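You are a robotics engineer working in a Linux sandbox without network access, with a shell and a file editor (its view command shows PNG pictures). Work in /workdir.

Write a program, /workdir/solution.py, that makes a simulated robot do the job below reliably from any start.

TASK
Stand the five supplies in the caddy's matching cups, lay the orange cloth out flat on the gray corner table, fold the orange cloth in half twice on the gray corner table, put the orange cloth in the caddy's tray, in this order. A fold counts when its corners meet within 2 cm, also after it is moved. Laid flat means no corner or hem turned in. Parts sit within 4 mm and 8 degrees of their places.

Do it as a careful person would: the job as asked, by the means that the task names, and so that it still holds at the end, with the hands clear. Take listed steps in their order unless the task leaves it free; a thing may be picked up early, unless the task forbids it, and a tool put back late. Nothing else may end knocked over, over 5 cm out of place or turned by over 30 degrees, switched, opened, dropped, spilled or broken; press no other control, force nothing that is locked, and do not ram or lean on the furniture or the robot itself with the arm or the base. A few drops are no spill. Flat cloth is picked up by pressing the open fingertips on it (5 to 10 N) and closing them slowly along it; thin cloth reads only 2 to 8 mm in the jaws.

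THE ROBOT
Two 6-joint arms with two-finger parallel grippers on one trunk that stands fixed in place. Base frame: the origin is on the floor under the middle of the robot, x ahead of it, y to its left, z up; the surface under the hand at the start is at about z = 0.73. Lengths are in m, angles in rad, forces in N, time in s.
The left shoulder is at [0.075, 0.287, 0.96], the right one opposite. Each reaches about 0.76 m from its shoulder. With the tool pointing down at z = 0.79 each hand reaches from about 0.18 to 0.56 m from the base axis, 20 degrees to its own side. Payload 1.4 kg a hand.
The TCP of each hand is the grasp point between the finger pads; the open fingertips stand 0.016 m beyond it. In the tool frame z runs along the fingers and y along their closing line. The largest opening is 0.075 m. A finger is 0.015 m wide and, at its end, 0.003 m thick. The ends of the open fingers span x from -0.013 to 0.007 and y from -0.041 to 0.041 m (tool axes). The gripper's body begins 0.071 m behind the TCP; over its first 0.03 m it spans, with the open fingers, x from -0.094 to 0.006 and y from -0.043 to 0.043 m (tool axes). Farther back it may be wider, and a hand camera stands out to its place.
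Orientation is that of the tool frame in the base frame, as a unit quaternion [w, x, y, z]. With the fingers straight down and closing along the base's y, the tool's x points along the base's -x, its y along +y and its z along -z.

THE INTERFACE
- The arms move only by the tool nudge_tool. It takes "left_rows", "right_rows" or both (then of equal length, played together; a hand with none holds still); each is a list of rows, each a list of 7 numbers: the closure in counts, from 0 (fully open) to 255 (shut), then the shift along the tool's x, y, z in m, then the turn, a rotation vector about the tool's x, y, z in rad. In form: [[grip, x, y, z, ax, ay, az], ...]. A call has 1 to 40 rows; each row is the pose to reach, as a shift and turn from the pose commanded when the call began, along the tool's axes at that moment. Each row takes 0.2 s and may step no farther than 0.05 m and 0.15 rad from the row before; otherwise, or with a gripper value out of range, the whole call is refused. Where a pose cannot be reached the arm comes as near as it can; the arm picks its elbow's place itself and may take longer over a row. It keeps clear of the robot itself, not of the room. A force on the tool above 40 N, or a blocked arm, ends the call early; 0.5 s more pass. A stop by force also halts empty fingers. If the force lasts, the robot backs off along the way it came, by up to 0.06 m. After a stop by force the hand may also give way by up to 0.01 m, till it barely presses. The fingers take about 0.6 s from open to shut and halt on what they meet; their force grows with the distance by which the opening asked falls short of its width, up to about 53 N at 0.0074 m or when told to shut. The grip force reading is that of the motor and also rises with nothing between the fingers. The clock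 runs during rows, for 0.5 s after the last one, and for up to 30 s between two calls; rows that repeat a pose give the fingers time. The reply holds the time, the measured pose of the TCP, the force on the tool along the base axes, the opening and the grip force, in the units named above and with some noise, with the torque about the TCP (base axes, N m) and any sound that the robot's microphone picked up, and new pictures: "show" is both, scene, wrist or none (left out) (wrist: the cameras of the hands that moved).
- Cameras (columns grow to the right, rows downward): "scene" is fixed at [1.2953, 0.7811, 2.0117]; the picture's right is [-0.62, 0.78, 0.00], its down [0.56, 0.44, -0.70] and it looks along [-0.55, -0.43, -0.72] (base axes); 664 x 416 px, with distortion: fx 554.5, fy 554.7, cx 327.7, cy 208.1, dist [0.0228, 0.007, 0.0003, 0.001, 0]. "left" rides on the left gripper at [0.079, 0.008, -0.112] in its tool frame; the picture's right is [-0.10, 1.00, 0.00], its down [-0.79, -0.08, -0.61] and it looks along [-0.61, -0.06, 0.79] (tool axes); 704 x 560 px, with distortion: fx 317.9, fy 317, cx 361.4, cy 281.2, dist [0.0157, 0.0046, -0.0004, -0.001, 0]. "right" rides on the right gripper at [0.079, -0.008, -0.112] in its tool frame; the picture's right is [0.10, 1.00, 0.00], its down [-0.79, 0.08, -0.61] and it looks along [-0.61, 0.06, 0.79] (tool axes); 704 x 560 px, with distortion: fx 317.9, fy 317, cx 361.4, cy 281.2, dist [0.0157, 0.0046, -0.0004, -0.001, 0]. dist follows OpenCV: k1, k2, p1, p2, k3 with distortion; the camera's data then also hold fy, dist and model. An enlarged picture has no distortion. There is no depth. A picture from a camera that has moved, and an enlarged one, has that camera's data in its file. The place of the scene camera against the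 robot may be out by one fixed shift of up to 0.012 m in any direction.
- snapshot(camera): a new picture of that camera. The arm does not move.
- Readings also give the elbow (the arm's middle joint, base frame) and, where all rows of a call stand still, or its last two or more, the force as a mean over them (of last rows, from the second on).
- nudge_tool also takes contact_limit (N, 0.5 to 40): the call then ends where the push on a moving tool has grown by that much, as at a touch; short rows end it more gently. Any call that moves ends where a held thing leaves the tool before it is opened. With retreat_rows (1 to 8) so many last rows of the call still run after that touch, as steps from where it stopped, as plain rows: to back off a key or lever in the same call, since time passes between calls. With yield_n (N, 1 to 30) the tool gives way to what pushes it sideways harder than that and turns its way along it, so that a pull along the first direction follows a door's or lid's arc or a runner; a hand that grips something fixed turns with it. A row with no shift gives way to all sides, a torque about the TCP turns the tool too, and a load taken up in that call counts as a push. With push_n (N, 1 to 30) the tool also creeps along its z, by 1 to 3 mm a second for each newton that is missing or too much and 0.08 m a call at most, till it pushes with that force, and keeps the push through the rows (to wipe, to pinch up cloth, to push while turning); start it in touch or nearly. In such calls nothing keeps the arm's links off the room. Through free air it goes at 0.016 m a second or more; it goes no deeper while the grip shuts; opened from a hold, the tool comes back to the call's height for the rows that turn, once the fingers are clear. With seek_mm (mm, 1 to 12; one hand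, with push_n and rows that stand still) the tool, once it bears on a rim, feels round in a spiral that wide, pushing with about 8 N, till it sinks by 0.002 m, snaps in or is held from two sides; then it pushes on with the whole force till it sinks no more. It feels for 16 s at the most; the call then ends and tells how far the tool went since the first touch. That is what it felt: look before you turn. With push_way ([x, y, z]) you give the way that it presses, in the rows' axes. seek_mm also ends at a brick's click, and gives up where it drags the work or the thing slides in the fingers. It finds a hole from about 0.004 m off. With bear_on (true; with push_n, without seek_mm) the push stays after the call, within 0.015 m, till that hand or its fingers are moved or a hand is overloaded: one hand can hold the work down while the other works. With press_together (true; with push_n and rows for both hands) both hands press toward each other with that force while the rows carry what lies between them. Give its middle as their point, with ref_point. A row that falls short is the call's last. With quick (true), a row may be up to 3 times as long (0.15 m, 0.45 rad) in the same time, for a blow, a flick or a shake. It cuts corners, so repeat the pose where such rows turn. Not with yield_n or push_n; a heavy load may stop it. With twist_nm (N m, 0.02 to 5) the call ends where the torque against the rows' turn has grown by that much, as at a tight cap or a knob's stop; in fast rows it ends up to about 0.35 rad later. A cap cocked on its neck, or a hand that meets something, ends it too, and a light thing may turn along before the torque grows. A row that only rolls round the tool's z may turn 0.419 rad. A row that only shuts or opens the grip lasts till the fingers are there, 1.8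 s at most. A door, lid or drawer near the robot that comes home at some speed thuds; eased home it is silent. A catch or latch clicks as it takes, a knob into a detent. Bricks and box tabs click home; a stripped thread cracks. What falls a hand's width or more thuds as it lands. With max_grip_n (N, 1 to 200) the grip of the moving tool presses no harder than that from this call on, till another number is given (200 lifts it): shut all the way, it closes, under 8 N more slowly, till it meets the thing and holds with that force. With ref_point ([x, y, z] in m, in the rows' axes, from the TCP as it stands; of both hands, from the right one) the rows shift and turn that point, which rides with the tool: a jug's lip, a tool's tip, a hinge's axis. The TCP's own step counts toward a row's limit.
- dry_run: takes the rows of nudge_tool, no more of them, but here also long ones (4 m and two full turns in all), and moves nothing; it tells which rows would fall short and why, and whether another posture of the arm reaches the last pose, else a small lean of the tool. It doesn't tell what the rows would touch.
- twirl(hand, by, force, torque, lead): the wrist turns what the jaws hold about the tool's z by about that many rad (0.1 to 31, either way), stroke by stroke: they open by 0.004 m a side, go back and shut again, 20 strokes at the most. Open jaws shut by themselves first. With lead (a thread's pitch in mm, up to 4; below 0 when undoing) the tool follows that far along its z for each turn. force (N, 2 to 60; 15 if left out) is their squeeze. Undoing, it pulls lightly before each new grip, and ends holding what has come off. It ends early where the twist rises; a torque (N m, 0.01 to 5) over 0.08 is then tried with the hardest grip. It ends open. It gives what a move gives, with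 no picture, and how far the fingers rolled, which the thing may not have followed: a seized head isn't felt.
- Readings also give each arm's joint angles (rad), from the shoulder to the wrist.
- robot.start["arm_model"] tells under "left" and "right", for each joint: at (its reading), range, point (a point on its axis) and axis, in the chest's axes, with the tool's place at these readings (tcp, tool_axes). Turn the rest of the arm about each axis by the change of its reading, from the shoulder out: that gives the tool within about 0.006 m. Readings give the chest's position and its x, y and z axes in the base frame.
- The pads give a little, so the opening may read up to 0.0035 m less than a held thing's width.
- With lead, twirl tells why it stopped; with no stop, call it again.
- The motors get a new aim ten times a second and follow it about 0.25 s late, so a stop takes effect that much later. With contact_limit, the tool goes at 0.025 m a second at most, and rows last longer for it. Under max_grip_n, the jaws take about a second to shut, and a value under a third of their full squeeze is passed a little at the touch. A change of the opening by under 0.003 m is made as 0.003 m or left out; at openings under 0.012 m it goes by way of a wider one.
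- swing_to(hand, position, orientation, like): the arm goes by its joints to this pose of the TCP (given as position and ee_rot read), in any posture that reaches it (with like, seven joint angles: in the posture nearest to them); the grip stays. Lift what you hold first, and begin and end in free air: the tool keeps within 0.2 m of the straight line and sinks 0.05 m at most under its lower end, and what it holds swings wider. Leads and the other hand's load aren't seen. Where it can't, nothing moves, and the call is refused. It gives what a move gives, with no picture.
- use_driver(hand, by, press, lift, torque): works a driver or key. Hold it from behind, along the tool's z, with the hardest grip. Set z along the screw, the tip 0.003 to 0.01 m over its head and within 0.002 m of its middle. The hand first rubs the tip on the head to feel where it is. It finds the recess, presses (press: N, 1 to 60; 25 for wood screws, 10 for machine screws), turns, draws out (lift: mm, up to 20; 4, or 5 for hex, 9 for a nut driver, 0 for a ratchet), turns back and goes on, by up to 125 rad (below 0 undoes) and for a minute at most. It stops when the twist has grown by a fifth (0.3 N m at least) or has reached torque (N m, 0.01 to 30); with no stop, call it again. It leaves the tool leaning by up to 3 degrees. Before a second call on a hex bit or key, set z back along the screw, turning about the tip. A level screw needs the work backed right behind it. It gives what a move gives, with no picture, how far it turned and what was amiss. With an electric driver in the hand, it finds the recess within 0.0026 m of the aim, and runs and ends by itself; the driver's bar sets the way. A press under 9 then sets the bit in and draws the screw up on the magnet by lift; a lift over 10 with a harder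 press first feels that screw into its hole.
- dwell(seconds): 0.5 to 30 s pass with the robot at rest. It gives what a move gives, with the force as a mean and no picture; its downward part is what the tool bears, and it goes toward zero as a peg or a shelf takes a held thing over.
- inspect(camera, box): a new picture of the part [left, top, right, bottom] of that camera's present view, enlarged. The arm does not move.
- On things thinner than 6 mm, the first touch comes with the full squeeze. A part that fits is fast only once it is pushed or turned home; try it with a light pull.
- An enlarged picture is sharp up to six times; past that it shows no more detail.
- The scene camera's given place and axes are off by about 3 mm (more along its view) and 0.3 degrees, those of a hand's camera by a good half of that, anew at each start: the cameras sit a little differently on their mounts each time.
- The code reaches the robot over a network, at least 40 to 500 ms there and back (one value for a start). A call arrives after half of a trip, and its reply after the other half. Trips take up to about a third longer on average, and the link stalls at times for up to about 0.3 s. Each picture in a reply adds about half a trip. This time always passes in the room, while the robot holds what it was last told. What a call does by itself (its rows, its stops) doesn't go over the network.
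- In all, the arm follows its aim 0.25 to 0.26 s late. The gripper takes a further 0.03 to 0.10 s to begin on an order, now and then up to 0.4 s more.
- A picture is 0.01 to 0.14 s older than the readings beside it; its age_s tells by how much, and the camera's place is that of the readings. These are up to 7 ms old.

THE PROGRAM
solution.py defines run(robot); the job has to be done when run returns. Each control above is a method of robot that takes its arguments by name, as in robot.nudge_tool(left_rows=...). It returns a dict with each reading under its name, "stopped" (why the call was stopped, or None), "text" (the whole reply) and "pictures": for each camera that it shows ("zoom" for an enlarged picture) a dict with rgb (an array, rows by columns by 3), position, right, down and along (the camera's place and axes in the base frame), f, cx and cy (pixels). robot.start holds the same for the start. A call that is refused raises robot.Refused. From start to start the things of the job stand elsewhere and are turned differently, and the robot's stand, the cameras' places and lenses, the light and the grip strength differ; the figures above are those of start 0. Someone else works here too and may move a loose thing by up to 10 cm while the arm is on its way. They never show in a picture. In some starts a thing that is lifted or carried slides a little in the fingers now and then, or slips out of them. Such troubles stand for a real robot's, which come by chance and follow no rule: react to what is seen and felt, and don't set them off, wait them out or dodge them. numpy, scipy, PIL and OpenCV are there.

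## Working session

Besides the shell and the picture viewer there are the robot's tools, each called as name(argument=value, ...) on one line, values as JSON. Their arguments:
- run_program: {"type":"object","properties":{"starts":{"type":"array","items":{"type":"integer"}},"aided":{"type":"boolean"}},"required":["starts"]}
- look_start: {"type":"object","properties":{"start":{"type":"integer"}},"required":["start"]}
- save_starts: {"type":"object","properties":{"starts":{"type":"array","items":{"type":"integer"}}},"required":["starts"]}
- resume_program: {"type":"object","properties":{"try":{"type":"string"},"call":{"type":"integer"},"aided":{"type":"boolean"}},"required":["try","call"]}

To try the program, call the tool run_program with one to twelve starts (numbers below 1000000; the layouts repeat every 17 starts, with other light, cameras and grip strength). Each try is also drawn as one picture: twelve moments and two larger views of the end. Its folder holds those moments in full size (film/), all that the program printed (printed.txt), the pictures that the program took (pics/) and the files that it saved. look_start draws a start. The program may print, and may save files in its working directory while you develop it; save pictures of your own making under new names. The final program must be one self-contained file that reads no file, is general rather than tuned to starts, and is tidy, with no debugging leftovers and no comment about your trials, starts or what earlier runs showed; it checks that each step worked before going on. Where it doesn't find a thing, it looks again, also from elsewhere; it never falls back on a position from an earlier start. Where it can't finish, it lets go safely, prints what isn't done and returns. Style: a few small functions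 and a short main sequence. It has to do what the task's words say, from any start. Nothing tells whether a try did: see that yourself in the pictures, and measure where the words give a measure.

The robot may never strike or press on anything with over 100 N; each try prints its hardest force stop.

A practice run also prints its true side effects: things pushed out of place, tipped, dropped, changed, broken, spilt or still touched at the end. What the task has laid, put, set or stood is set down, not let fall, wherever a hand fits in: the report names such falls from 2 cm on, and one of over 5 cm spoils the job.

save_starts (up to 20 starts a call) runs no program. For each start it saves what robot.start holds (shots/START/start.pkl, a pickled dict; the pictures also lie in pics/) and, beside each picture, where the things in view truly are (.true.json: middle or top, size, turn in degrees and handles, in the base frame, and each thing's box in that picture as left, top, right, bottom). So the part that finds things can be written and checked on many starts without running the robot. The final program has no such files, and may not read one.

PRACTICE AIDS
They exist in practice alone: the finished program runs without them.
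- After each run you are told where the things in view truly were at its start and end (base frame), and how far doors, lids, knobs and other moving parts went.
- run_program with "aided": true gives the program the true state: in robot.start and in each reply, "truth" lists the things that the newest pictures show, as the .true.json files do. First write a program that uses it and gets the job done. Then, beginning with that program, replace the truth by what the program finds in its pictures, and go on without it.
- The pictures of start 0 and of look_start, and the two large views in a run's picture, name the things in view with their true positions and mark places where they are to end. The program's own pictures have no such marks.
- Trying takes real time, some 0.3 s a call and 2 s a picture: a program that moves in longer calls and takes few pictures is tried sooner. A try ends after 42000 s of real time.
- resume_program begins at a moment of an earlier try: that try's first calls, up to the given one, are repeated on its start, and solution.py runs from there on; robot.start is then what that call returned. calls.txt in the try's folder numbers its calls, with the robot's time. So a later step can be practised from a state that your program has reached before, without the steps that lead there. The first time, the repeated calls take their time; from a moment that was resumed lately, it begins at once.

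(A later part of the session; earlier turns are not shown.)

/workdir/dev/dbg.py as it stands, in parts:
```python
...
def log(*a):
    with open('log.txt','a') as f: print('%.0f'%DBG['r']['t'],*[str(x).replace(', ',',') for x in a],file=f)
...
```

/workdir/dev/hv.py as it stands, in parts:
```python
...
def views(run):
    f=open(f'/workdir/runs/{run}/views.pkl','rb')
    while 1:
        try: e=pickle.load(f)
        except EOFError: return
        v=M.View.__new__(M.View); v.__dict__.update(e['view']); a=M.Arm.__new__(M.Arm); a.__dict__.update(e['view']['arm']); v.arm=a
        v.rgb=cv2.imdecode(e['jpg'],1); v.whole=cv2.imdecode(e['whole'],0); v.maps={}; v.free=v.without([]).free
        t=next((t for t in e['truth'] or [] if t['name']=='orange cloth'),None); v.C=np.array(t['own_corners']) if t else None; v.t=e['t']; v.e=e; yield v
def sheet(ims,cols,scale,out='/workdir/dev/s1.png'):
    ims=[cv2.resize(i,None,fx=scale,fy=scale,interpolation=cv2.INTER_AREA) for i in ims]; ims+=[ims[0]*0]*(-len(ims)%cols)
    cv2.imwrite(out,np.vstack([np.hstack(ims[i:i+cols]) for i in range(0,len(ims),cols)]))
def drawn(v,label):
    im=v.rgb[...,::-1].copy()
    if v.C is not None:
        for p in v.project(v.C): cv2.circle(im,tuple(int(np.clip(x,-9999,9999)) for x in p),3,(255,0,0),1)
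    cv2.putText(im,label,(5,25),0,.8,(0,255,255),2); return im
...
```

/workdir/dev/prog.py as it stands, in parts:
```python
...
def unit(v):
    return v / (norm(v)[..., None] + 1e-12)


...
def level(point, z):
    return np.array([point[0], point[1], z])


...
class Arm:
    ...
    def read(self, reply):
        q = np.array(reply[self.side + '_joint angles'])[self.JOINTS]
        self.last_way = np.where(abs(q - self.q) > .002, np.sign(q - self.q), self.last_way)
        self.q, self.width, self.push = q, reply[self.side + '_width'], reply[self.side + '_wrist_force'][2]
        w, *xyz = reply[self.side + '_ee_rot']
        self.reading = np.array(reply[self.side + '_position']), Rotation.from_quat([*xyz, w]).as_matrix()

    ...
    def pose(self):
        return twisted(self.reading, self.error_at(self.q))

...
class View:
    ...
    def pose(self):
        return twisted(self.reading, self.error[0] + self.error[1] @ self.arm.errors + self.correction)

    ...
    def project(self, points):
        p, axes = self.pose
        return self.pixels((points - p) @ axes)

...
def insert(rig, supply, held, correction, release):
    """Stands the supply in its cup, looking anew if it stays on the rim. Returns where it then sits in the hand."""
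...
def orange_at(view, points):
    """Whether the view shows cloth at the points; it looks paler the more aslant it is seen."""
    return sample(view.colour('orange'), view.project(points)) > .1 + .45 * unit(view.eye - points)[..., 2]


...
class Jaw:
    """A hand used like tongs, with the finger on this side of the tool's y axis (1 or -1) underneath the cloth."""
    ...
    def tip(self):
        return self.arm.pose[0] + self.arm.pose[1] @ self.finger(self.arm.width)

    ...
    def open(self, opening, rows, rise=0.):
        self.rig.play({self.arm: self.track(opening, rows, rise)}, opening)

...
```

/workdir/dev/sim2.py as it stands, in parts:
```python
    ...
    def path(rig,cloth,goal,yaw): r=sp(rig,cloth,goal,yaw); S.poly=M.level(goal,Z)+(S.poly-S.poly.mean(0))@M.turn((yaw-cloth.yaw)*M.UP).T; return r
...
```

run_program(starts=[0,18,36,54,72,90,108,126,144,162,180,198], aided=true)

```text
start 0: the program ran to its end; ended at 349 s after 231 calls; force stops 0; side effects: none; picture: runs/036_start0/film.png
truly, at the start (base frame, m): green caddy middle [0.383, -0.144, 0.742], turned -97.0 degrees; alcohol bottle middle [0.412, -0.538, 0.748], turned -1.0 degrees; glue stick middle [0.354, -0.466, 0.778], turned -104.0 degrees; grease jar middle [0.279, -0.436, 0.758], turned -84.0 degrees; needle tube middle [0.349, -0.388, 0.773], turned -84.0 degrees; oil bottle middle [0.42, -0.341, 0.771], turned -84.0 degrees; orange cloth middle [0.554, 0.382, 0.731], its own corners [[0.41, 0.551, 0.731], [0.387, 0.249, 0.731], [0.689, 0.22, 0.731], [0.709, 0.519, 0.714]], 100% lying open; gray corner table top [0.456, -0.085, 0.73], turned -90.0 degrees; caddy's tray top [0.348, -0.14, 0.734], turned -97.0 degrees; supplies board middle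 [0.349, -0.388, 0.736], turned -84.0 degrees; teal t-shirt middle [0.529, -0.59, 0.772], its own corners (two of the hem, then the upper outer ends) [[0.434, -0.6, 0.732], [0.55, -0.577, 0.731], [0.434, -0.664, 0.74], [0.452, -0.527, 0.733]], the middle of its top edge [0.613, -0.642, 0.74], 11% lying open
truly, at the end (base frame, m): green caddy middle [0.383, -0.144, 0.742], turned -97.0 degrees; alcohol bottle middle [0.412, -0.538, 0.748], turned -1.0 degrees; glue stick middle [0.354, -0.466, 0.778], turned -104.0 degrees; grease jar middle [0.279, -0.436, 0.758], turned -84.0 degrees; needle tube middle [0.349, -0.388, 0.773], turned -84.0 degrees; oil bottle middle [0.42, -0.341, 0.771], turned -84.0 degrees; orange cloth middle [0.338, -0.155, 0.742], its own corners [[0.416, -0.087, 0.736], [0.416, -0.096, 0.735], [0.42, -0.1, 0.736], [0.418, -0.102, 0.737]], 26% lying open; gray corner table top [0.456, -0.085, 0.73], turned -90.0 degrees; caddy's tray top [0.348, -0.14, 0.734], turned -97.0 degrees; supplies board middle [0.349, -0.388, 0.736], turned -84.0 degrees; teal t-shirt middle [0.529, -0.59, 0.772], its own corners (two of the hem, then the upper outer ends) [[0.434, -0.6, 0.732], [0.55, -0.577, 0.731], [0.434, -0.664, 0.74], [0.452, -0.527, 0.733]], the middle of its top edge [0.613, -0.642, 0.74], 11% lying open
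Done.

start 18: the program ran to its end; ended at 378 s after 226 calls; force stops 0; side effects: none; picture: runs/036_start18/film.png
truly, at the start (base frame, m): green caddy middle [0.437, -0.204, 0.742], turned -76.0 degrees; alcohol bottle middle [0.362, -0.483, 0.783], turned -87.0 degrees; glue stick middle [0.363, -0.407, 0.778], turned -93.0 degrees; grease jar middle [0.413, -0.549, 0.756], turned -146.0 degrees; needle tube middle [0.436, -0.451, 0.773], turned -93.0 degrees; oil bottle middle [0.513, -0.415, 0.771], turned -93.0 degrees; orange cloth middle [0.563, 0.342, 0.731], its own corners [[0.365, 0.441, 0.731], [0.461, 0.155, 0.731], [0.751, 0.246, 0.731], [0.655, 0.532, 0.733]], 100% lying open; gray corner table top [0.526, -0.156, 0.73], turned -90.0 degrees; caddy's tray top [0.403, -0.212, 0.734], turned -76.0 degrees; supplies board middle [0.436, -0.451, 0.736], turned -93.0 degrees; teal t-shirt middle [0.6, -0.661, 0.772], its own corners (two of the hem, then the upper outer ends) [[0.504, -0.671, 0.732], [0.621, -0.648, 0.731], [0.505, -0.735, 0.74], [0.523, -0.597, 0.733]], the middle of its top edge [0.683, -0.713, 0.74], 11% lying open
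truly, at the end (base frame, m): green caddy middle [0.437, -0.204, 0.742], turned -76.0 degrees; alcohol bottle middle [0.362, -0.483, 0.783], turned -87.0 degrees; glue stick middle [0.363, -0.407, 0.778], turned -93.0 degrees; grease jar middle [0.413, -0.549, 0.756], turned -146.0 degrees; needle tube middle [0.436, -0.451, 0.773], turned -93.0 degrees; oil bottle middle [0.513, -0.415, 0.771], turned -93.0 degrees; orange cloth middle [0.397, -0.214, 0.742], its own corners [[0.457, -0.138, 0.736], [0.426, -0.108, 0.735], [0.452, -0.127, 0.735], [0.459, -0.148, 0.736]], 28% lying open; gray corner table top [0.526, -0.156, 0.73], turned -90.0 degrees; caddy's tray top [0.403, -0.212, 0.734], turned -76.0 degrees; supplies board middle [0.436, -0.451, 0.736], turned -93.0 degrees
Done.

start 36: the program ran to its end; ended at 349 s after 236 calls; force stops 0; side effects: none; picture: runs/036_start36/film.png
truly, at the start (base frame, m): green caddy middle [0.367, -0.24, 0.742], turned -72.0 degrees; alcohol bottle middle [0.32, -0.617, 0.783], turned 25.0 degrees; glue stick middle [0.296, -0.568, 0.778], turned 34.0 degrees; grease jar middle [0.224, -0.615, 0.756], turned 144.0 degrees; needle tube middle [0.34, -0.543, 0.773], turned -102.0 degrees; oil bottle middle [0.422, -0.52, 0.771], turned -102.0 degrees; orange cloth middle [0.479, 0.28, 0.731], its own corners [[0.323, 0.438, 0.731], [0.322, 0.136, 0.731], [0.626, 0.129, 0.731], [0.626, 0.431, 0.733]], 100% lying open; gray corner table top [0.456, -0.226, 0.73], turned -90.0 degrees; caddy's tray top [0.333, -0.251, 0.734], turned -72.0 degrees; supplies board middle [0.34, -0.543, 0.736], turned -102.0 degrees
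truly, at the end (base frame, m): green caddy middle [0.367, -0.24, 0.742], turned -72.0 degrees; alcohol bottle middle [0.32, -0.617, 0.783], turned 25.0 degrees; glue stick middle [0.296, -0.568, 0.778], turned 34.0 degrees; grease jar middle [0.224, -0.615, 0.756], turned 144.0 degrees; needle tube middle [0.34, -0.543, 0.773], turned -102.0 degrees; oil bottle middle [0.422, -0.52, 0.771], turned -102.0 degrees; orange cloth middle [0.337, -0.256, 0.744], its own corners [[0.393, -0.18, 0.739], [0.382, -0.18, 0.735], [0.39, -0.177, 0.736], [0.386, -0.172, 0.736]], 22% lying open; gray corner table top [0.456, -0.226, 0.73], turned -90.0 degrees; caddy's tray top [0.333, -0.251, 0.734], turned -72.0 degrees; supplies board middle [0.34, -0.543, 0.736], turned -102.0 degrees
Done.

start 54: the program ran to its end; ended at 371 s after 246 calls; force stops 0; side effects: none; picture: runs/036_start54/film.png
truly, at the start (base frame, m): green caddy middle [0.33, -0.234, 0.742], turned -78.0 degrees; alcohol bottle middle [0.491, -0.486, 0.748], turned -91.0 degrees; glue stick middle [0.31, -0.553, 0.778], turned -151.0 degrees; grease jar middle [0.21, -0.584, 0.756], turned 16.0 degrees; needle tube middle [0.299, -0.495, 0.773], turned -94.0 degrees; oil bottle middle [0.336, -0.634, 0.74], turned -4.0 degrees; orange cloth middle [0.435, 0.264, 0.731], its own corners [[0.356, 0.471, 0.731], [0.233, 0.195, 0.731], [0.508, 0.066, 0.731], [0.63, 0.342, 0.733]], 100% lying open; gray corner table top [0.42, -0.191, 0.73], turned -90.0 degrees; caddy's tray top [0.296, -0.241, 0.734], turned -78.0 degrees; supplies board middle [0.299, -0.495, 0.736], turned -94.0 degrees; teal t-shirt middle [0.493, -0.696, 0.772], its own corners (two of the hem,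 then the upper outer ends) [[0.398, -0.706, 0.732], [0.515, -0.683, 0.731], [0.399, -0.77, 0.74], [0.417, -0.633, 0.733]], the middle of its top edge [0.577, -0.749, 0.74], 11% lying open
truly, at the end (base frame, m): green caddy middle [0.33, -0.234, 0.742], turned -78.0 degrees; alcohol bottle middle [0.491, -0.486, 0.748], turned -91.0 degrees; glue stick middle [0.31, -0.553, 0.778], turned -151.0 degrees; grease jar middle [0.21, -0.584, 0.756], turned 16.0 degrees; needle tube middle [0.299, -0.495, 0.773], turned -94.0 degrees; oil bottle middle [0.336, -0.634, 0.74], turned -4.0 degrees; orange cloth middle [0.3, -0.257, 0.74], its own corners [[0.37, -0.168, 0.735], [0.35, -0.18, 0.735], [0.357, -0.193, 0.736], [0.383, -0.189, 0.745]], 29% lying open; gray corner table top [0.42, -0.191, 0.73], turned -90.0 degrees; caddy's tray top [0.296, -0.241, 0.734], turned -78.0 degrees; supplies board middle [0.299, -0.495, 0.736], turned -94.0 degrees; teal t-shirt middle [0.493, -0.696, 0.772], its own corners (two of the hem, then the upper outer ends) [[0.398, -0.706, 0.732], [0.515, -0.683, 0.731], [0.399, -0.77, 0.74], [0.417, -0.633, 0.733]], the middle of its top edge [0.577, -0.749, 0.74], 11% lying open
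Done.

start 72: the program ran to its end; ended at 451 s after 251 calls; force stops 0; side effects: none; picture: runs/036_start72/film.png
truly, at the start (base frame, m): green caddy middle [0.433, -0.077, 0.742], turned -71.0 degrees; alcohol bottle middle [0.362, -0.584, 0.748], turned 0.0 degrees; glue stick middle [0.442, -0.556, 0.743], turned -178.0 degrees; grease jar middle [0.257, -0.513, 0.758], turned 166.0 degrees; needle tube middle [0.36, -0.433, 0.773], turned -87.0 degrees; oil bottle middle [0.433, -0.389, 0.771], turned -87.0 degrees; orange cloth middle [0.574, 0.335, 0.731], its own corners [[0.425, 0.499, 0.731], [0.411, 0.197, 0.731], [0.714, 0.177, 0.731], [0.728, 0.479, 0.733]], 100% lying open; gray corner table top [0.491, -0.12, 0.73], turned -90.0 degrees; caddy's tray top [0.4, -0.088, 0.734], turned -71.0 degrees; supplies board middle [0.361, -0.433, 0.736], turned -87.0 degrees
truly, at the end (base frame, m): green caddy middle [0.433, -0.077, 0.742], turned -71.0 degrees; alcohol bottle middle [0.362, -0.584, 0.748], turned 0.0 degrees; glue stick middle [0.442, -0.556, 0.743], turned -178.0 degrees; grease jar middle [0.257, -0.513, 0.758], turned 166.0 degrees; needle tube middle [0.36, -0.433, 0.773], turned -87.0 degrees; oil bottle middle [0.433, -0.389, 0.771], turned -87.0 degrees; orange cloth middle [0.402, -0.074, 0.74], its own corners [[0.451, -0.042, 0.741], [0.439, 0.02, 0.735], [0.454, 0.017, 0.735], [0.431, 0.022, 0.737]], 27% lying open; gray corner table top [0.491, -0.12, 0.73], turned -90.0 degrees; caddy's tray top [0.4, -0.088, 0.734], turned -71.0 degrees; supplies board middle [0.361, -0.433, 0.736], turned -87.0 degrees; teal t-shirt middle [0.564, -0.625, 0.772], its own corners (two of the hem, then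 the upper outer ends) [[0.469, -0.635, 0.732], [0.586, -0.613, 0.731], [0.47, -0.7, 0.74], [0.488, -0.562, 0.733]], the middle of its top edge [0.648, -0.678, 0.74], 11% lying open
Done.

start 90: the program ran to its end; ended at 364 s after 231 calls; force stops 0; side effects: none; picture: runs/036_start90/film.png
truly, at the start (base frame, m): green caddy middle [0.367, -0.172, 0.742], turned -87.0 degrees; alcohol bottle middle [0.51, -0.393, 0.748], turned -82.0 degrees; glue stick middle [0.253, -0.408, 0.778], turned -87.0 degrees; grease jar middle [0.258, -0.488, 0.758], turned -87.0 degrees; needle tube middle [0.33, -0.444, 0.773], turned -87.0 degrees; oil bottle middle [0.318, -0.507, 0.771], turned 61.0 degrees; orange cloth middle [0.467, 0.307, 0.731], its own corners [[0.262, 0.392, 0.731], [0.379, 0.113, 0.731], [0.661, 0.224, 0.731], [0.545, 0.503, 0.733]], 100% lying open; gray corner table top [0.456, -0.156, 0.73], turned -90.0 degrees; caddy's tray top [0.332, -0.174, 0.734], turned -87.0 degrees; supplies board middle [0.33, -0.444, 0.736], turned -87.0 degrees; teal t-shirt middle [0.529, -0.661, 0.772], its own corners (two of the hem, then the upper outer ends) [[0.434, -0.671, 0.732], [0.55, -0.648, 0.731], [0.434, -0.735, 0.74], [0.452, -0.597, 0.733]], the middle of its top edge [0.613, -0.713, 0.74], 11% lying open
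truly, at the end (base frame, m): green caddy middle [0.367, -0.172, 0.742], turned -87.0 degrees; alcohol bottle middle [0.51, -0.393, 0.748], turned -82.0 degrees; glue stick middle [0.253, -0.408, 0.778], turned -87.0 degrees; grease jar middle [0.258, -0.488, 0.758], turned -87.0 degrees; needle tube middle [0.33, -0.444, 0.773], turned -87.0 degrees; oil bottle middle [0.318, -0.507, 0.771], turned 61.0 degrees; orange cloth middle [0.334, -0.19, 0.743], its own corners [[0.353, -0.105, 0.735], [0.4, -0.111, 0.735], [0.403, -0.114, 0.737], [0.404, -0.133, 0.738]], 25% lying open; gray corner table top [0.456, -0.156, 0.73], turned -90.0 degrees; caddy's tray top [0.332, -0.174, 0.734], turned -87.0 degrees; supplies board middle [0.33, -0.444, 0.736], turned -87.0 degrees; teal t-shirt middle [0.529, -0.661, 0.772], its own corners (two of the hem, then the upper outer ends) [[0.434, -0.671, 0.732], [0.55, -0.648, 0.731], [0.434, -0.735, 0.74], [0.452, -0.597, 0.733]], the middle of its top edge [0.613, -0.713, 0.74], 11% lying open
Done.

start 108: the program ran to its end; ended at 363 s after 243 calls; force stops 0; side effects: none; picture: runs/036_start108/film.png
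truly, at the start (base frame, m): green caddy middle [0.414, -0.076, 0.742], turned -111.0 degrees; alcohol bottle middle [0.546, -0.496, 0.748], turned 86.0 degrees; glue stick middle [0.226, -0.506, 0.772], turned -94.0 degrees; grease jar middle [0.313, -0.508, 0.757], turned 144.0 degrees; needle tube middle [0.361, -0.42, 0.773], turned -90.0 degrees; oil bottle middle [0.436, -0.38, 0.771], turned -90.0 degrees; orange cloth middle [0.576, 0.319, 0.731], its own corners [[0.451, 0.501, 0.731], [0.396, 0.204, 0.731], [0.694, 0.144, 0.731], [0.748, 0.441, 0.733]], 100% lying open; gray corner table top [0.491, -0.12, 0.73], turned -90.0 degrees; caddy's tray top [0.381, -0.064, 0.734], turned -111.0 degrees; supplies board middle [0.361, -0.42, 0.736], turned -90.0 degrees; teal t-shirt middle [0.564, -0.625, 0.772], its own corners (two of the hem, then the upper outer ends) [[0.469, -0.635, 0.732], [0.586, -0.613, 0.731], [0.47, -0.7, 0.74], [0.488, -0.562, 0.733]], the middle of its top edge [0.648, -0.678, 0.74], 11% lying open
truly, at the end (base frame, m): green caddy middle [0.414, -0.076, 0.742], turned -111.0 degrees; alcohol bottle middle [0.546, -0.496, 0.748], turned 86.0 degrees; glue stick middle [0.226, -0.506, 0.772], turned -94.0 degrees; grease jar middle [0.313, -0.508, 0.757], turned 144.0 degrees; needle tube middle [0.361, -0.42, 0.773], turned -90.0 degrees; oil bottle middle [0.436, -0.38, 0.771], turned -90.0 degrees; orange cloth middle [0.382, -0.071, 0.739], its own corners [[0.48, -0.043, 0.735], [0.458, -0.026, 0.735], [0.477, -0.038, 0.735], [0.48, -0.018, 0.735]], 30% lying open; gray corner table top [0.491, -0.12, 0.73], turned -90.0 degrees; caddy's tray top [0.381, -0.064, 0.734], turned -111.0 degrees; supplies board middle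 [0.361, -0.42, 0.736], turned -90.0 degrees; teal t-shirt middle [0.564, -0.625, 0.772], its own corners (two of the hem, then the upper outer ends) [[0.469, -0.635, 0.732], [0.586, -0.613, 0.731], [0.47, -0.7, 0.74], [0.488, -0.562, 0.733]], the middle of its top edge [0.648, -0.678, 0.74], 11% lying open
Done.

start 126: the program ran to its end; ended at 560 s after 302 calls; force stops 0; side effects: none; picture: runs/036_start126/film.png
truly, at the start (base frame, m): green caddy middle [0.366, -0.118, 0.742], turned -70.0 degrees; alcohol bottle middle [0.396, -0.557, 0.777], turned -10.0 degrees; glue stick middle [0.458, -0.519, 0.778], turned -8.0 degrees; grease jar middle [0.238, -0.557, 0.752], turned 30.0 degrees; needle tube middle [0.364, -0.444, 0.773], turned -102.0 degrees; oil bottle middle [0.344, -0.509, 0.771], turned -2.0 degrees; orange cloth middle [0.465, 0.316, 0.731], its own corners [[0.301, 0.465, 0.731], [0.315, 0.163, 0.731], [0.619, 0.172, 0.731], [0.604, 0.474, 0.733]], 100% lying open; gray corner table top [0.456, -0.156, 0.73], turned -90.0 degrees; caddy's tray top [0.333, -0.13, 0.734], turned -70.0 degrees; supplies board middle [0.364, -0.444, 0.736], turned -102.0 degrees
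truly, at the end (base frame, m): green caddy middle [0.366, -0.118, 0.742], turned -70.0 degrees; alcohol bottle middle [0.396, -0.557, 0.777], turned -10.0 degrees; glue stick middle [0.458, -0.519, 0.778], turned -8.0 degrees; grease jar middle [0.238, -0.557, 0.752], turned 30.0 degrees; needle tube middle [0.364, -0.444, 0.773], turned -102.0 degrees; oil bottle middle [0.344, -0.509, 0.771], turned -2.0 degrees; orange cloth middle [0.337, -0.126, 0.743], its own corners [[0.373, -0.035, 0.735], [0.394, -0.043, 0.735], [0.396, -0.04, 0.737], [0.387, -0.049, 0.738]], 26% lying open; gray corner table top [0.456, -0.156, 0.73], turned -90.0 degrees; caddy's tray top [0.333, -0.13, 0.734], turned -70.0 degrees; supplies board middle [0.364, -0.444, 0.736], turned -102.0 degrees; teal t-shirt middle [0.529, -0.661, 0.772], its own corners (two of the hem, then the upper outer ends) [[0.434, -0.671, 0.732], [0.55, -0.648, 0.731], [0.434, -0.735, 0.74], [0.452, -0.597, 0.733]], the middle of its top edge [0.613, -0.713, 0.74], 11% lying open
time up

start 144: the program ran to its end; ended at 417 s after 254 calls; force stops 0; side effects: none; picture: runs/036_start144/film.png
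truly, at the start (base frame, m): green caddy middle [0.349, -0.195, 0.742], turned -96.0 degrees; alcohol bottle middle [0.386, -0.565, 0.783], turned 32.0 degrees; glue stick middle [0.22, -0.447, 0.778], turned -90.0 degrees; grease jar middle [0.182, -0.56, 0.758], turned 28.0 degrees; needle tube middle [0.295, -0.487, 0.773], turned -90.0 degrees; oil bottle middle [0.295, -0.611, 0.74], turned 4.0 degrees; orange cloth middle [0.526, 0.305, 0.73], its own corners [[0.389, 0.48, 0.731], [0.354, 0.179, 0.731], [0.655, 0.138, 0.731], [0.662, 0.41, 0.674]], 100% lying open; gray corner table top [0.42, -0.191, 0.73], turned -90.0 degrees; caddy's tray top [0.315, -0.191, 0.734], turned -96.0 degrees; supplies board middle [0.295, -0.487, 0.736], turned -90.0 degrees; teal t-shirt middle [0.493, -0.696, 0.772], its own corners (two of the hem, then the upper outer ends) [[0.398, -0.706, 0.732], [0.515, -0.683, 0.731], [0.399, -0.77, 0.74], [0.417, -0.633, 0.733]], the middle of its top edge [0.577, -0.749, 0.74], 11% lying open
truly, at the end (base frame, m): green caddy middle [0.349, -0.195, 0.742], turned -96.0 degrees; alcohol bottle middle [0.386, -0.565, 0.783], turned 32.0 degrees; glue stick middle [0.22, -0.447, 0.778], turned -90.0 degrees; grease jar middle [0.182, -0.56, 0.758], turned 28.0 degrees; needle tube middle [0.295, -0.487, 0.773], turned -90.0 degrees; oil bottle middle [0.295, -0.611, 0.74], turned 4.0 degrees; orange cloth middle [0.538, 0.264, 0.732], its own corners [[0.37, 0.301, 0.731], [0.663, 0.367, 0.731], [0.666, 0.37, 0.732], [0.376, 0.292, 0.735]], 53% lying open; gray corner table top [0.42, -0.191, 0.73], turned -90.0 degrees; caddy's tray top [0.315, -0.191, 0.734], turned -96.0 degrees; supplies board middle [0.295, -0.487,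 0.736], turned -90.0 degrees; teal t-shirt middle [0.493, -0.696, 0.772], its own corners (two of the hem, then the upper outer ends) [[0.398, -0.706, 0.732], [0.515, -0.683, 0.731], [0.399, -0.77, 0.74], [0.417, -0.633, 0.733]], the middle of its top edge [0.577, -0.749, 0.74], 11% lying open
Stopped: the fold did not come out right
Not done: fold again, put in tray

start 162: the program ran to its end; ended at 331 s after 192 calls; force stops 0; side effects: none; picture: runs/036_start162/film.png
truly, at the start (base frame, m): green caddy middle [0.37, -0.129, 0.742], turned -68.0 degrees; alcohol bottle middle [0.528, -0.44, 0.748], turned -96.0 degrees; glue stick middle [0.202, -0.548, 0.772], turned -51.0 degrees; grease jar middle [0.289, -0.539, 0.756], turned -14.0 degrees; needle tube middle [0.337, -0.444, 0.773], turned -87.0 degrees; oil bottle middle [0.419, -0.56, 0.765], turned -41.0 degrees; orange cloth middle [0.549, 0.335, 0.73], its own corners [[0.386, 0.485, 0.731], [0.4, 0.183, 0.731], [0.704, 0.192, 0.731], [0.672, 0.476, 0.689]], 100% lying open; gray corner table top [0.456, -0.156, 0.73], turned -90.0 degrees; caddy's tray top [0.337, -0.143, 0.734], turned -68.0 degrees; supplies board middle [0.337, -0.444, 0.736], turned -87.0 degrees; teal t-shirt middle [0.529, -0.661, 0.772], its own corners (two of the hem, then the upper outer ends) [[0.434, -0.671, 0.732], [0.55, -0.648, 0.731], [0.434, -0.735, 0.74], [0.452, -0.597, 0.733]], the middle of its top edge [0.613, -0.713, 0.74], 11% lying open
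truly, at the end (base frame, m): green caddy middle [0.37, -0.129, 0.742], turned -68.0 degrees; alcohol bottle middle [0.528, -0.44, 0.748], turned -96.0 degrees; glue stick middle [0.202, -0.548, 0.772], turned -51.0 degrees; grease jar middle [0.289, -0.539, 0.756], turned -14.0 degrees; needle tube middle [0.337, -0.444, 0.773], turned -87.0 degrees; oil bottle middle [0.419, -0.56, 0.765], turned -41.0 degrees; orange cloth middle [0.44, 0.267, 0.736], its own corners [[0.587, 0.242, 0.732], [0.359, 0.404, 0.733], [0.37, 0.412, 0.731], [0.582, 0.242, 0.731]], 43% lying open; gray corner table top [0.456, -0.156, 0.73], turned -90.0 degrees; caddy's tray top [0.337, -0.143, 0.734], turned -68.0 degrees; supplies board middle [0.337, -0.444, 0.736], turned -87.0 degrees; teal t-shirt middle [0.529, -0.661, 0.772], its own corners (two of the hem, then the upper outer ends) [[0.434, -0.671, 0.732], [0.55, -0.648, 0.731], [0.434, -0.735, 0.74], [0.452, -0.597, 0.733]], the middle of its top edge [0.613, -0.713, 0.74], 11% lying open
Stopped: the fold did not come out right
Not done: fold again, put in tray

start 180: the program ran to its end; ended at 466 s after 256 calls; force stops 0; side effects: none; picture: runs/036_start180/film.png
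truly, at the start (base frame, m): green caddy middle [0.381, -0.235, 0.742], turned -94.0 degrees; alcohol bottle middle [0.399, -0.608, 0.748], turned 179.0 degrees; glue stick middle [0.19, -0.554, 0.772], turned 122.0 degrees; grease jar middle [0.282, -0.534, 0.758], turned 28.0 degrees; needle tube middle [0.325, -0.455, 0.773], turned -90.0 degrees; oil bottle middle [0.452, -0.471, 0.765], turned 20.0 degrees; orange cloth middle [0.47, 0.351, 0.731], its own corners [[0.298, 0.491, 0.731], [0.33, 0.19, 0.731], [0.633, 0.217, 0.731], [0.6, 0.517, 0.733]], 100% lying open; gray corner table top [0.456, -0.156, 0.73], turned -90.0 degrees; caddy's tray top [0.346, -0.233, 0.734], turned -94.0 degrees; supplies board middle [0.325, -0.455, 0.736], turned -90.0 degrees; teal t-shirt middle [0.529, -0.661, 0.772], its own corners (two of the hem, then the upper outer ends) [[0.434, -0.671, 0.732], [0.55, -0.648, 0.731], [0.434, -0.735, 0.74], [0.452, -0.597, 0.733]], the middle of its top edge [0.613, -0.713, 0.74], 11% lying open
truly, at the end (base frame, m): green caddy middle [0.381, -0.235, 0.742], turned -94.0 degrees; alcohol bottle middle [0.399, -0.608, 0.748], turned 179.0 degrees; glue stick middle [0.19, -0.554, 0.772], turned 122.0 degrees; grease jar middle [0.282, -0.534, 0.758], turned 28.0 degrees; needle tube middle [0.325, -0.455, 0.773], turned -90.0 degrees; oil bottle middle [0.452, -0.471, 0.765], turned 20.0 degrees; orange cloth middle [0.538, 0.248, 0.732], its own corners [[0.369, 0.28, 0.731], [0.661, 0.354, 0.731], [0.664, 0.355, 0.732], [0.375, 0.274, 0.734]], 53% lying open; gray corner table top [0.456, -0.156, 0.73], turned -90.0 degrees; caddy's tray top [0.346, -0.233, 0.734], turned -94.0 degrees; supplies board middle [0.325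, -0.455, 0.736], turned -90.0 degrees; teal t-shirt middle [0.529, -0.661, 0.772], its own corners (two of the hem, then the upper outer ends) [[0.434, -0.671, 0.732], [0.55, -0.648, 0.731], [0.434, -0.735, 0.74], [0.452, -0.597, 0.733]], the middle of its top edge [0.613, -0.713, 0.74], 11% lying open
Stopped: the fold did not come out right
Not done: fold again, put in tray

start 198: the program ran to its end; ended at 356 s after 236 calls; force stops 0; side effects: none; picture: runs/036_start198/film.png
truly, at the start (base frame, m): green caddy middle [0.324, -0.187, 0.742], turned -94.0 degrees; alcohol bottle middle [0.369, -0.512, 0.783], turned -86.0 degrees; glue stick middle [0.241, -0.617, 0.743], turned 4.0 degrees; grease jar middle [0.341, -0.571, 0.756], turned -36.0 degrees; needle tube middle [0.292, -0.477, 0.773], turned -86.0 degrees; oil bottle middle [0.428, -0.473, 0.765], turned 171.0 degrees; orange cloth middle [0.436, 0.296, 0.731], its own corners [[0.289, 0.461, 0.731], [0.272, 0.16, 0.731], [0.575, 0.137, 0.731], [0.591, 0.439, 0.733]], 100% lying open; gray corner table top [0.42, -0.191, 0.73], turned -90.0 degrees; caddy's tray top [0.289, -0.185, 0.734], turned -94.0 degrees; supplies board middle [0.292, -0.477, 0.736], turned -86.0 degrees; teal t-shirt middle [0.493, -0.696, 0.772], its own corners (two of the hem, then the upper outer ends) [[0.398, -0.706, 0.732], [0.515, -0.683, 0.731], [0.399, -0.77, 0.74], [0.417, -0.633, 0.733]], the middle of its top edge [0.577, -0.749, 0.74], 11% lying open
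truly, at the end (base frame, m): green caddy middle [0.324, -0.187, 0.742], turned -94.0 degrees; alcohol bottle middle [0.369, -0.512, 0.783], turned -86.0 degrees; glue stick middle [0.241, -0.617, 0.743], turned 4.0 degrees; grease jar middle [0.341, -0.571, 0.756], turned -36.0 degrees; needle tube middle [0.292, -0.477, 0.773], turned -86.0 degrees; oil bottle middle [0.428, -0.473, 0.765], turned 171.0 degrees; orange cloth middle [0.294, -0.201, 0.743], its own corners [[0.362, -0.12, 0.735], [0.365, -0.137, 0.735], [0.374, -0.146, 0.737], [0.362, -0.128, 0.735]], 26% lying open; gray corner table top [0.42, -0.191, 0.73], turned -90.0 degrees; caddy's tray top [0.289, -0.185, 0.734], turned -94.0 degrees; supplies board middle [0.292, -0.477, 0.736], turned -86.0 degrees; teal t-shirt middle [0.493, -0.696, 0.772], its own corners (two of the hem, then the upper outer ends) [[0.398, -0.706, 0.732], [0.515, -0.683, 0.731], [0.399, -0.77, 0.74], [0.417, -0.633, 0.733]], the middle of its top edge [0.577, -0.749, 0.74], 11% lying open
Done.
```

```bash
cd /workdir; for k in 0 18 36 54 72 90; do echo "== $k"; cut -c1-170 runs/036_start$k/log.txt | grep -v "see.*\[0\]\|aim far\|OK \|took\|^[0-9]*    " ; done
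```

```text
== 0
107  pinched [[-129,5],[125,-31]] [[-128,42],[131,9]]
117  laid [2.1,2.1] r4 r4
118  held [[0,4],[5,3]]
135 see [154,308] a42 [457,231] 1 [1] [[-1,4],[5,3]]
160 see [304,164] a45 [372,145] -6 [1] [[-2,-1],[-3,7]]
173 MOVE l fell short
181 see [304,161] a45 [533,297] -7 [1] [[-2,0],[-3,7]]
197   gap 27
218  scoop 2.1 tip [-1,-7,9] moved [[-1,-64],[-9,3],[-10,4],[1,-63]] 
237  traced tip [417,333,10] -2 A [[-23,16,22],[-27,30,5]]
242  clamped [2.1,2.7] yaw 0 flap [34,22] span [-15,-111,19] A [[-20,11,22],[-17,29,15]] l11 l11
265   opening h 16 B [[43,16],[42,17]] T [[2,29,21],[7,12,23]]
268   opened [[37,19,3],[29,34,2],[43,16,1],[43,17,3]]
274 fold2 =22/22 [[-1,-3,3],[-9,13,2],[5,-6,1],[5,-5,3]] top 28
277 see [150,176] a23 [425,229] 8 [2] =22/22
296   gap 42
316  scoop 3.8 tip [-4,-5,8] moved [[2,-61],[4,-61],[4,-61],[4,-61]] 
331  in =16/16 [[0,-6,8],[-2,10,5],[-1,1,5],[2,-4,6]] top 52
338 tray =15/15 [[1,-6,7],[-2,9,6],[-2,0,5],[3,-4,6]] top 35
338  K [-46,63,6]
== 18
114  pinched [[-136,7],[128,-36]] [[-130,43],[138,6]]
124  laid [1.9,2.2] 
125  held [[-3,5],[1,6]]
144 see [158,320] a46 [456,223] -2 [1] [[-3,5],[0,6]]
172 see [309,166] a48 [369,135] 2 [1] [[-5,-4],[-5,1]]
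187 MOVE l fell short
196 see [316,169] a48 [538,296] -10 [1] [[-5,-2],[-6,2]]
213   gap 21
235  scoop 3.0 tip [-2,-7,11] moved [[0,-47],[-5,2],[-6,3],[-1,-47]] 
255  traced tip [412,326,9] -2 A [[-25,21,6],[-22,12,23]]
261  clamped [3.0,2.7] yaw -0 flap [32,22] span [-14,-105,18] A [[-14,16,12],[-16,4,18]] l17 l11
286   opening h 12 B [[31,15],[33,18]] T [[-6,12,17],[7,5,19]]
290   opened [[34,7,4],[29,17,10],[31,15,1],[33,19,3]]
296 fold2 =12/12 [[2,-8,4],[-3,3,10],[-1,1,1],[1,5,3]] top 28
300 see [151,177] a24 [423,224] 9 [2] =12/12
320   gap 30
342  scoop 3.0 tip [-2,-5,10] moved [[-2,-52],[0,-52],[0,-52],[0,-54]] 
360  in =52/52 [[10,-18,8],[7,-9,7],[-22,24,5],[4,4,5]] top 47
367 tray =51/51 [[11,-18,6],[9,-8,6],[-23,22,5],[4,3,5]] top 28
367  K [-63,59,6]
== 36
107  pinched [[-135,10],[130,-35]] [[-131,47],[140,5]]
117  laid [2.3,2.1] r4 r4 l4
117  held [[-2,5],[0,6]]
134 see [159,319] a46 [460,226] -1 [1] [[-1,5],[0,6]]
160 see [314,166] a48 [383,129] 0 [1] [[-5,-1],[-6,0]]
173 MOVE l fell short
181 see [326,176] a51 [547,287] -7 [1] [[-11,-3],[-15,-14]]
196   gap 21
216  scoop 2.6 tip [-4,-6,12] moved [[-2,-51],[-13,1],[-13,2],[-5,-50]] 
235  traced tip [408,302,8] -3 A [[-14,29,5],[-20,33,4]]
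240  clamped [2.6,2.6] yaw 7 flap [31,21] span [-8,-101,21] A [[-5,31,13],[-14,32,10]] l11 l6
263   opening h 15 B [[40,19],[48,22]] T [[21,30,14],[10,34,22]]
266   opened [[42,30,3],[41,34,4],[40,20,1],[48,23,2]]
272 fold2 =14/14 [[-1,3,3],[-2,7,4],[-3,-7,1],[5,-4,2]] top 27
275 see [154,173] a25 [429,239] 3 [2] =14/14
295   gap 41
316  scoop 3.6 tip [-2,-3,14] moved [[7,-71],[7,-69],[7,-68],[8,-68]] 
332  in =12/12 [[-3,5,7],[6,-4,9],[-6,-2,5],[3,0,6]] top 41
339 tray =11/11 [[-2,5,6],[5,-3,9],[-6,-3,5],[2,0,6]] top 44
339  K [-56,79,6]
== 54
113  pinched [[-136,7],[134,-36]] [[-125,40],[136,6]]
122  laid [1.9,2.2] r4 r4
123  held [[0,3],[7,4]]
141 see [155,311] a44 [454,223] 2 [1] [[0,3],[7,4]]
166 see [305,160] a45 [377,139] -6 [1] [[-2,0],[-3,10]]
180 MOVE l fell short
188 see [309,161] a46 [537,288] -2 [1] [[-2,1],[-4,10]]
202   gap 49
223  scoop 2.8 tip [-3,-5,14] moved [[-4,-75],[-15,4],[-15,5],[-3,-76]] 
241  traced tip [437,271,9] -2 A [[-14,20,5],[-20,12,18]]
246  clamped [2.8,2.5] yaw 8 flap [34,23] span [-38,-63,19] A [[-32,10,31],[-39,9,36]] l6 l6
256 MOVE rl fell short
261 MOVE rl stopped in row 1 (right hand): the arm was blocked; the commanded pose is now th
270   opening h 18 B [[44,21],[46,21]] T [[10,9,37],[10,9,45]]
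273   opened [[63,14,36],[61,31,15],[44,21,1],[46,21,3]]
280 fold2 =33/33 [[20,-8,1],[6,11,1],[-14,-2,1],[-12,-2,3]] top 27
283 see [166,165] a24 [429,259] 10 [2] =33/33
299 MOVE l fell short
301 MOVE l fell short
309 see [166,174] a25 [356,267] 10 [2] =30/30
319   gap 40
338  scoop 3.7 tip [-4,-4,14] moved [[7,-59],[8,-59],[7,-59],[7,-59]] 
355  in =35/34 [[18,-6,15],[5,15,5],[-15,3,5],[-8,-11,6]] top 41
362 tray =35/34 [[18,-7,15],[5,14,5],[-15,3,5],[-8,-11,6]] top 36
362  K [-39,80,8]
== 72
78 MOVE l fell short
80 MOVE l fell short
132  pinched [[-136,11],[135,-34]] [[-133,49],[138,6]]
142  laid [2.1,2.3] r4 r8 r12 r12 r4 l4
143  held [[-57,3],[-42,5]]
164 see [151,309] a41 [456,264] -0 [1] [[-57,2],[-45,6]]
194 see [317,153] a44 [383,174] -1 [1] [[-9,-56],[-7,-25]]
218 see [322,163] a46 [525,294] -8 [1] [[-20,-58],[-25,-76]]
235   gap 28
260  scoop 2.6 tip [-4,-8,13] moved [[11,-44],[1,6],[-12,6],[-3,-59]] 
284  traced tip [400,298,8] -1 A [[-42,-21,-3],[-28,39,6]]
291  clamped [2.6,1.8] yaw -3 flap [33,24] span [-8,-88,23] A [[-21,41,17],[-48,-27,-25]] l17 l11
319   opening h 16 B [[43,-29],[42,30]] T [[-6,-96,-5],[8,42,21]]
322   opened [[31,45,1],[6,-93,11],[43,-29,1],[42,30,1]]
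330 fold2 =140/140 [[1,57,1],[-24,-81,11],[13,-17,1],[12,42,1]] top 36
339 see [160,174] a25 [439,272] 9 [2] =140/140
361 MOVE l fell short
363 MOVE l fell short
372 see [164,168] a25 [370,308] 9 [2] =144/143
387   gap 23
410  scoop 2.6 tip [-6,-7,10] moved [[16,-23],[9,-35],[10,-35],[11,-35]] 
430  in =67/67 [[-13,18,7],[7,-46,11],[-5,16,5],[10,13,5]] top 36
438 tray =67/67 [[-13,18,7],[7,-46,11],[-5,16,5],[10,13,5]] top 36
438  K [-82,71,7]
== 90
69 MOVE l fell short
110  pinched [[-133,8],[125,-42]] [[-126,50],[135,4]]
119  laid [2.0,2.2] r4 r4
120  held [[-2,3],[5,4]]
139 see [157,313] a45 [454,229] 0 [1] [[-2,4],[5,5]]
165 see [306,160] a46 [369,148] 0 [1] [[-2,-2],[-4,10]]
187 see [316,164] a47 [539,289] -7 [1] [[-2,-2],[-3,10]]
202   gap 14
222  scoop 6.2 tip [-4,-9,9] moved [[-2,-37],[-5,1],[-5,1],[-2,-35]] 
242  traced tip [418,330,9] -3 A [[-21,18,28],[-25,38,7]]
248  clamped [3.1,2.5] yaw -4 flap [32,24] span [-9,-116,23] A [[-21,11,21],[-16,35,16]] l17 l11 l6 l6
272   opening h 19 B [[43,35],[42,37]] T [[7,35,16],[7,11,21]]
275   opened [[54,0,45],[17,54,3],[93,27,1],[93,29,3]]
282 fold2 =85/85 [[14,-15,4],[-59,23,1],[21,-5,1],[22,-3,3]] top 33
286 see [156,179] a24 [462,266] -4 [2] =85/85
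306   gap 44
328  scoop 6.2 tip [-4,-5,10] moved [[13,-67],[6,-66],[5,-65],[6,-68]] 
346  in =56/56 [[14,-18,8],[-37,9,5],[11,6,5],[13,2,7]] top 45
353 tray =58/58 [[14,-17,8],[-37,11,5],[10,5,5],[13,2,7]] top 39
353  K [-59,64,6]
```

```bash
cd /workdir && for k in 108 126 144 162 180 198; do echo "== $k"; cut -c1-150 runs/036_start$k/log.txt | grep -v "see.*\[0\]\|aim far\|OK \|took\|^[0-9]*    \|laid\| K \|l fell" | head -32; done
```

```text
== 108
107  pinched [[-131,12],[128,-36]] [[-115,48],[142,3]]
118  held [[2,21],[-27,21]]
135 see [165,318] a48 [460,281] -0 [1] [[1,21],[-27,21]]
161 see [320,169] a48 [391,187] -8 [1] [[-20,3],[-25,-24]]
181 see [320,170] a49 [538,285] -2 [1] [[-21,1],[-24,-27]]
197   gap 32
216  scoop 2.4 tip [3,-10,13] moved [[3,-59],[-8,1],[-8,5],[-4,-56]] 
235  traced tip [423,268,8] -2 A [[-32,29,14],[-39,9,37]]
239  clamped [2.4,2.4] yaw 4 flap [32,23] span [-13,-80,21] A [[-20,34,20],[-35,8,35]] l6
263   opening h 17 B [[25,17],[46,17]] T [[9,34,25],[9,2,43]]
266   opened [[39,42,1],[55,16,1],[25,17,1],[46,17,1]]
272 fold2 =30/30 [[-2,19,1],[14,-7,1],[-16,-6,1],[5,-6,1]] top 25
275 see [161,183] a26 [434,262] 4 [2] =30/30
301 see [164,174] a26 [404,269] 0 [2] =28/28
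312   gap 49
332  scoop 3.1 tip [-9,-6,9] moved [[13,-58],[13,-58],[13,-58],[14,-59]] 
346  in =27/27 [[6,13,5],[6,-12,5],[-16,5,5],[3,-7,5]] top 38
353 tray =27/27 [[6,13,5],[6,-12,5],[-16,5,5],[3,-7,5]] top 29
== 126
129  pinched [[-135,15],[132,-33]] [[-127,48],[136,4]]
141  held [[0,5],[3,7]]
162 see [159,311] a44 [457,230] -1 [1] [[0,5],[3,6]]
193 see [309,160] a44 [378,131] -9 [1] [[-4,0],[-6,6]]
218 see [307,160] a45 [540,292] -7 [1] [[-4,0],[-6,6]]
239   gap 41
265  scoop 2.3 tip [-1,-11,7] moved [[1,-75],[-10,4],[-11,5],[1,-75]] 
272 FAILED in clamp the near corner was not seen
272 SET FREE [2.3,65.0]
302 see [309,158] a45 [539,251] 11 [1] [[-4,-1],[-7,6]]
326 see [308,162] a45 [536,293] -2 [1] [[-4,0],[-5,7]]
345   gap 38
371  scoop 2.6 tip [-2,-6,11] moved [[0,-63],[-12,1],[-12,2],[1,-63]] l11 l6
395  traced tip [408,301,9] -2 A [[-22,26,17],[-27,35,3]]
402  clamped [2.6,2.6] yaw 8 flap [32,20] span [-8,-94,21] A [[-13,27,15],[-16,38,5]] l6
431   opening h 16 B [[44,21],[46,22]] T [[10,38,14],[12,25,16]]
435   opened [[35,28,4],[29,41,4],[44,21,1],[46,22,3]]
442 MOVE lr fell short
442 fold2 =25/25 [[-4,0,4],[-10,13,4],[5,-7,1],[7,-6,3]] top 29
446 see [151,173] a23 [432,241] 9 [2] =25/25
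479 see [159,166] a24 [365,278] 8 [2] =30/30
494   gap 42
519  scoop 2.3 tip [-6,-8,13] moved [[13,-62],[12,-63],[12,-62],[13,-62]] 
539  in =22/22 [[-1,-7,8],[-14,6,5],[6,0,5],[8,1,7]] top 41
547 tray =23/23 [[-1,-7,8],[-15,7,5],[7,-1,5],[9,2,7]] top 27
== 144
104  pinched [[-135,1],[130,-36]] [[-130,43],[136,9]]
114  held [[-1,5],[4,5]]
132 see [157,310] a45 [456,224] -1 [1] [[-2,6],[4,6]]
157 see [308,165] a46 [381,125] -6 [1] [[-5,-2],[-4,5]]
178 see [311,164] a47 [543,290] -3 [1] [[-5,-1],[-5,5]]
193   gap 39
214  scoop 2.7 tip [-4,-8,11] moved [[-1,-75],[-15,2],[-16,4],[-1,-75]] 
219 FAILED in clamp the near corner was not seen
219 SET FREE [2.7,65.0]
243 see [310,159] a46 [542,251] 14 [1] [[-3,-3],[-6,5]]
262 see [309,162] a47 [538,294] -2 [1] [[-4,-2],[-4,6]]
276   gap 37
298  scoop 2.3 tip [-2,-6,12] moved [[0,-69],[-12,4],[-12,4],[0,-70]] l6
304 FAILED in clamp the near corner was not seen
304 SET FREE [2.3,65.0]
327 see [309,159] a46 [539,257] 15 [1] [[-4,-3],[-6,7]]
346 see [309,162] a47 [535,297] -1 [1] [[-4,-1],[-3,8]]
361   gap 34
383  scoop 2.3 tip [0,-6,14] moved [[-3,-66],[-13,2],[-14,4],[-1,-66]] l6
388 FAILED in clamp the near corner was not seen
388 SET FREE [2.3,65.0]
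412 see [310,159] a46 [536,262] 14 [1] [[-3,-3],[-6,9]]
412 FAILED in fold_again the fold did not come out right
412 SET FREE [27.4,0.0]
== 162
119  pinched [[-129,5],[128,-32]] [[-127,41],[132,7]]
130  held [[-1,4],[4,5]]
149 see [154,310] a42 [455,230] -1 [1] [[-1,4],[4,5]]
177 see [306,167] a46 [376,136] -4 [1] [[-4,-1],[-5,4]]
200 see [306,162] a45 [542,293] -4 [1] [[-4,-1],[-5,5]]
218   gap 47
242  scoop 2.3 tip [3,-7,13] moved [[-4,-88],[-19,7],[-20,8],[-3,-88]] 
268  traced tip [538,289,10] 2 A [[-91,-32,-5],[-113,-69,-9]]
275  clamped [2.3,2.3] yaw -35 flap [36,20] span [-47,-130,28] A [[-67,-78,-14],[-50,-125,-23]] l6 l6 l51 l51 l29 l17 l17
302   opening h 14 B [[-76,113],[23,-126]] T [[-83,105,-10],[45,-121,23]]
305   opened [[129,-57,1],[134,-57,2],[-94,105,3],[-83,113,1]]
312 MOVE lr fell short
312 fold2 =279/279 [[108,-83,1],[113,-83,2],[-115,79,3],[-104,87,1]] top 28
326 see [294,154] a36 [436,264] -37 [] [[-11,-8],[5,0]]
326 FAILED in fold_again the fold did not come out right
326 SET FREE [22.3,0.0]
== 180
116  pinched [[-133,5],[128,-40]] [[-128,45],[136,4]]
127  held [[-1,4],[5,5]]
147 see [157,308] a44 [458,227] -1 [1] [[0,4],[5,5]]
176 see [308,163] a46 [387,130] -9 [1] [[-3,0],[-5,5]]
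200 see [308,160] a45 [545,295] -7 [1] [[-4,0],[-4,5]]
216   gap 38
239  scoop 2.6 tip [-2,-6,11] moved [[-2,-69],[-14,3],[-15,4],[-1,-69]] 
245 FAILED in clamp the near corner was not seen
245 SET FREE [2.6,65.0]
272 see [309,160] a46 [545,255] 11 [1] [[-3,-2],[-5,7]]
294 see [304,160] a45 [536,292] -2 [1] [[-4,-1],[-4,8]]
310   gap 42
333  scoop 2.4 tip [-3,-6,12] moved [[0,-66],[-11,3],[-12,3],[0,-64]] l11 l6
339 FAILED in clamp the near corner was not seen
339 SET FREE [2.4,65.0]
366 see [309,160] a46 [536,255] 14 [1] [[-4,-1],[-6,7]]
388 see [306,159] a45 [535,291] -1 [1] [[-4,-1],[-4,7]]
405   gap 39
428  scoop 2.4 tip [3,-8,15] moved [[-1,-67],[-13,3],[-13,3],[0,-66]] l6
434 FAILED in clamp the near corner was not seen
434 SET FREE [2.4,65.0]
461 see [308,160] a46 [538,253] 15 [1] [[-3,-1],[-6,6]]
461 FAILED in fold_again the fold did not come out right
461 SET FREE [27.8,0.0]
== 198
110  pinched [[-132,10],[131,-32]] [[-131,45],[137,8]]
120  held [[0,5],[3,6]]
139 see [156,312] a44 [458,229] -1 [1] [[0,5],[2,6]]
165 see [307,163] a46 [386,129] -8 [1] [[-4,0],[-6,4]]
186 see [310,165] a47 [546,292] -8 [1] [[-4,0],[-6,4]]
201   gap 41
223  scoop 2.4 tip [-2,-3,14] moved [[-2,-65],[-11,4],[-11,5],[-3,-65]] 
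240  traced tip [422,270,10] -2 A [[-32,37,-2],[-32,35,13]]
245  clamped [2.4,2.6] yaw 6 flap [33,27] span [-10,-57,16] A [[-17,40,21],[-33,37,4]] l11 l11
270   opening h 14 B [[49,13],[53,11]] T [[13,39,26],[-10,36,35]]
273   opened [[45,34,1],[48,40,1],[49,13,1],[54,11,3]]
279 fold2 =29/29 [[-4,10,1],[-1,16,1],[0,-12,1],[5,-13,3]] top 20
282 see [155,169] a24 [443,236] -12 [2] =29/29
300   gap 45
322  scoop 3.6 tip [-3,-4,13] moved [[10,-66],[11,-66],[11,-65],[11,-65]] 
339  in =28/28 [[-4,5,5],[-4,13,5],[-1,-4,5],[7,-13,7]] top 51
346 tray =28/28 [[-4,5,5],[-4,13,5],[-1,-4,5],[8,-13,7]] top 34
```

```bash
cd /workdir && cat > dev/x34.py <<'E'
import sys; sys.path.insert(0,'/workdir/dev')
from hv import *
ims=[]
for k,n in ((0,0),(0,1),(54,0),(54,1),(90,0),(90,1),(144,0),(180,0)):
    run=f'036_start{k}'; L=open(f'/workdir/runs/{run}/log.txt').read().split('\n')
    G=[l for l in L if 'gap' in l or 'in edge_in' in l][n]; t=float(G.split()[0])
    v=[v for v in views(run) if abs(v.t-t)<.6][0]; a=v.arm; side=1 if n==0 else -1
    J=M.Jaw(None,a,side); tip=J.tip; ahead=M.unit(M.level(a.pose[1][:,2],0)); im=drawn(v,f'{k} {G[3:]} z{(tip[2]-.73)*1e3:.0f}')
    lines=M.level(tip+.02*ahead,.733)+(side*np.arange(0,.025,.005))[:,None,None]*np.cross(M.UP,-ahead)+np.arange(-.04,.04,.004)[:,None]*-ahead
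    for p,o in zip(v.project(lines).reshape(-1,2),M.orange_at(v,lines).ravel()): cv2.circle(im,tuple(int(x) for x in p),1,(0,255,0) if o else (0,0,255),-1)
    ims.append(np.vstack([im[:30,:400],im[80:380,150:550]]))
sheet(ims,4,1)
E
python dev/x34.py
```

```text
(no output)
```

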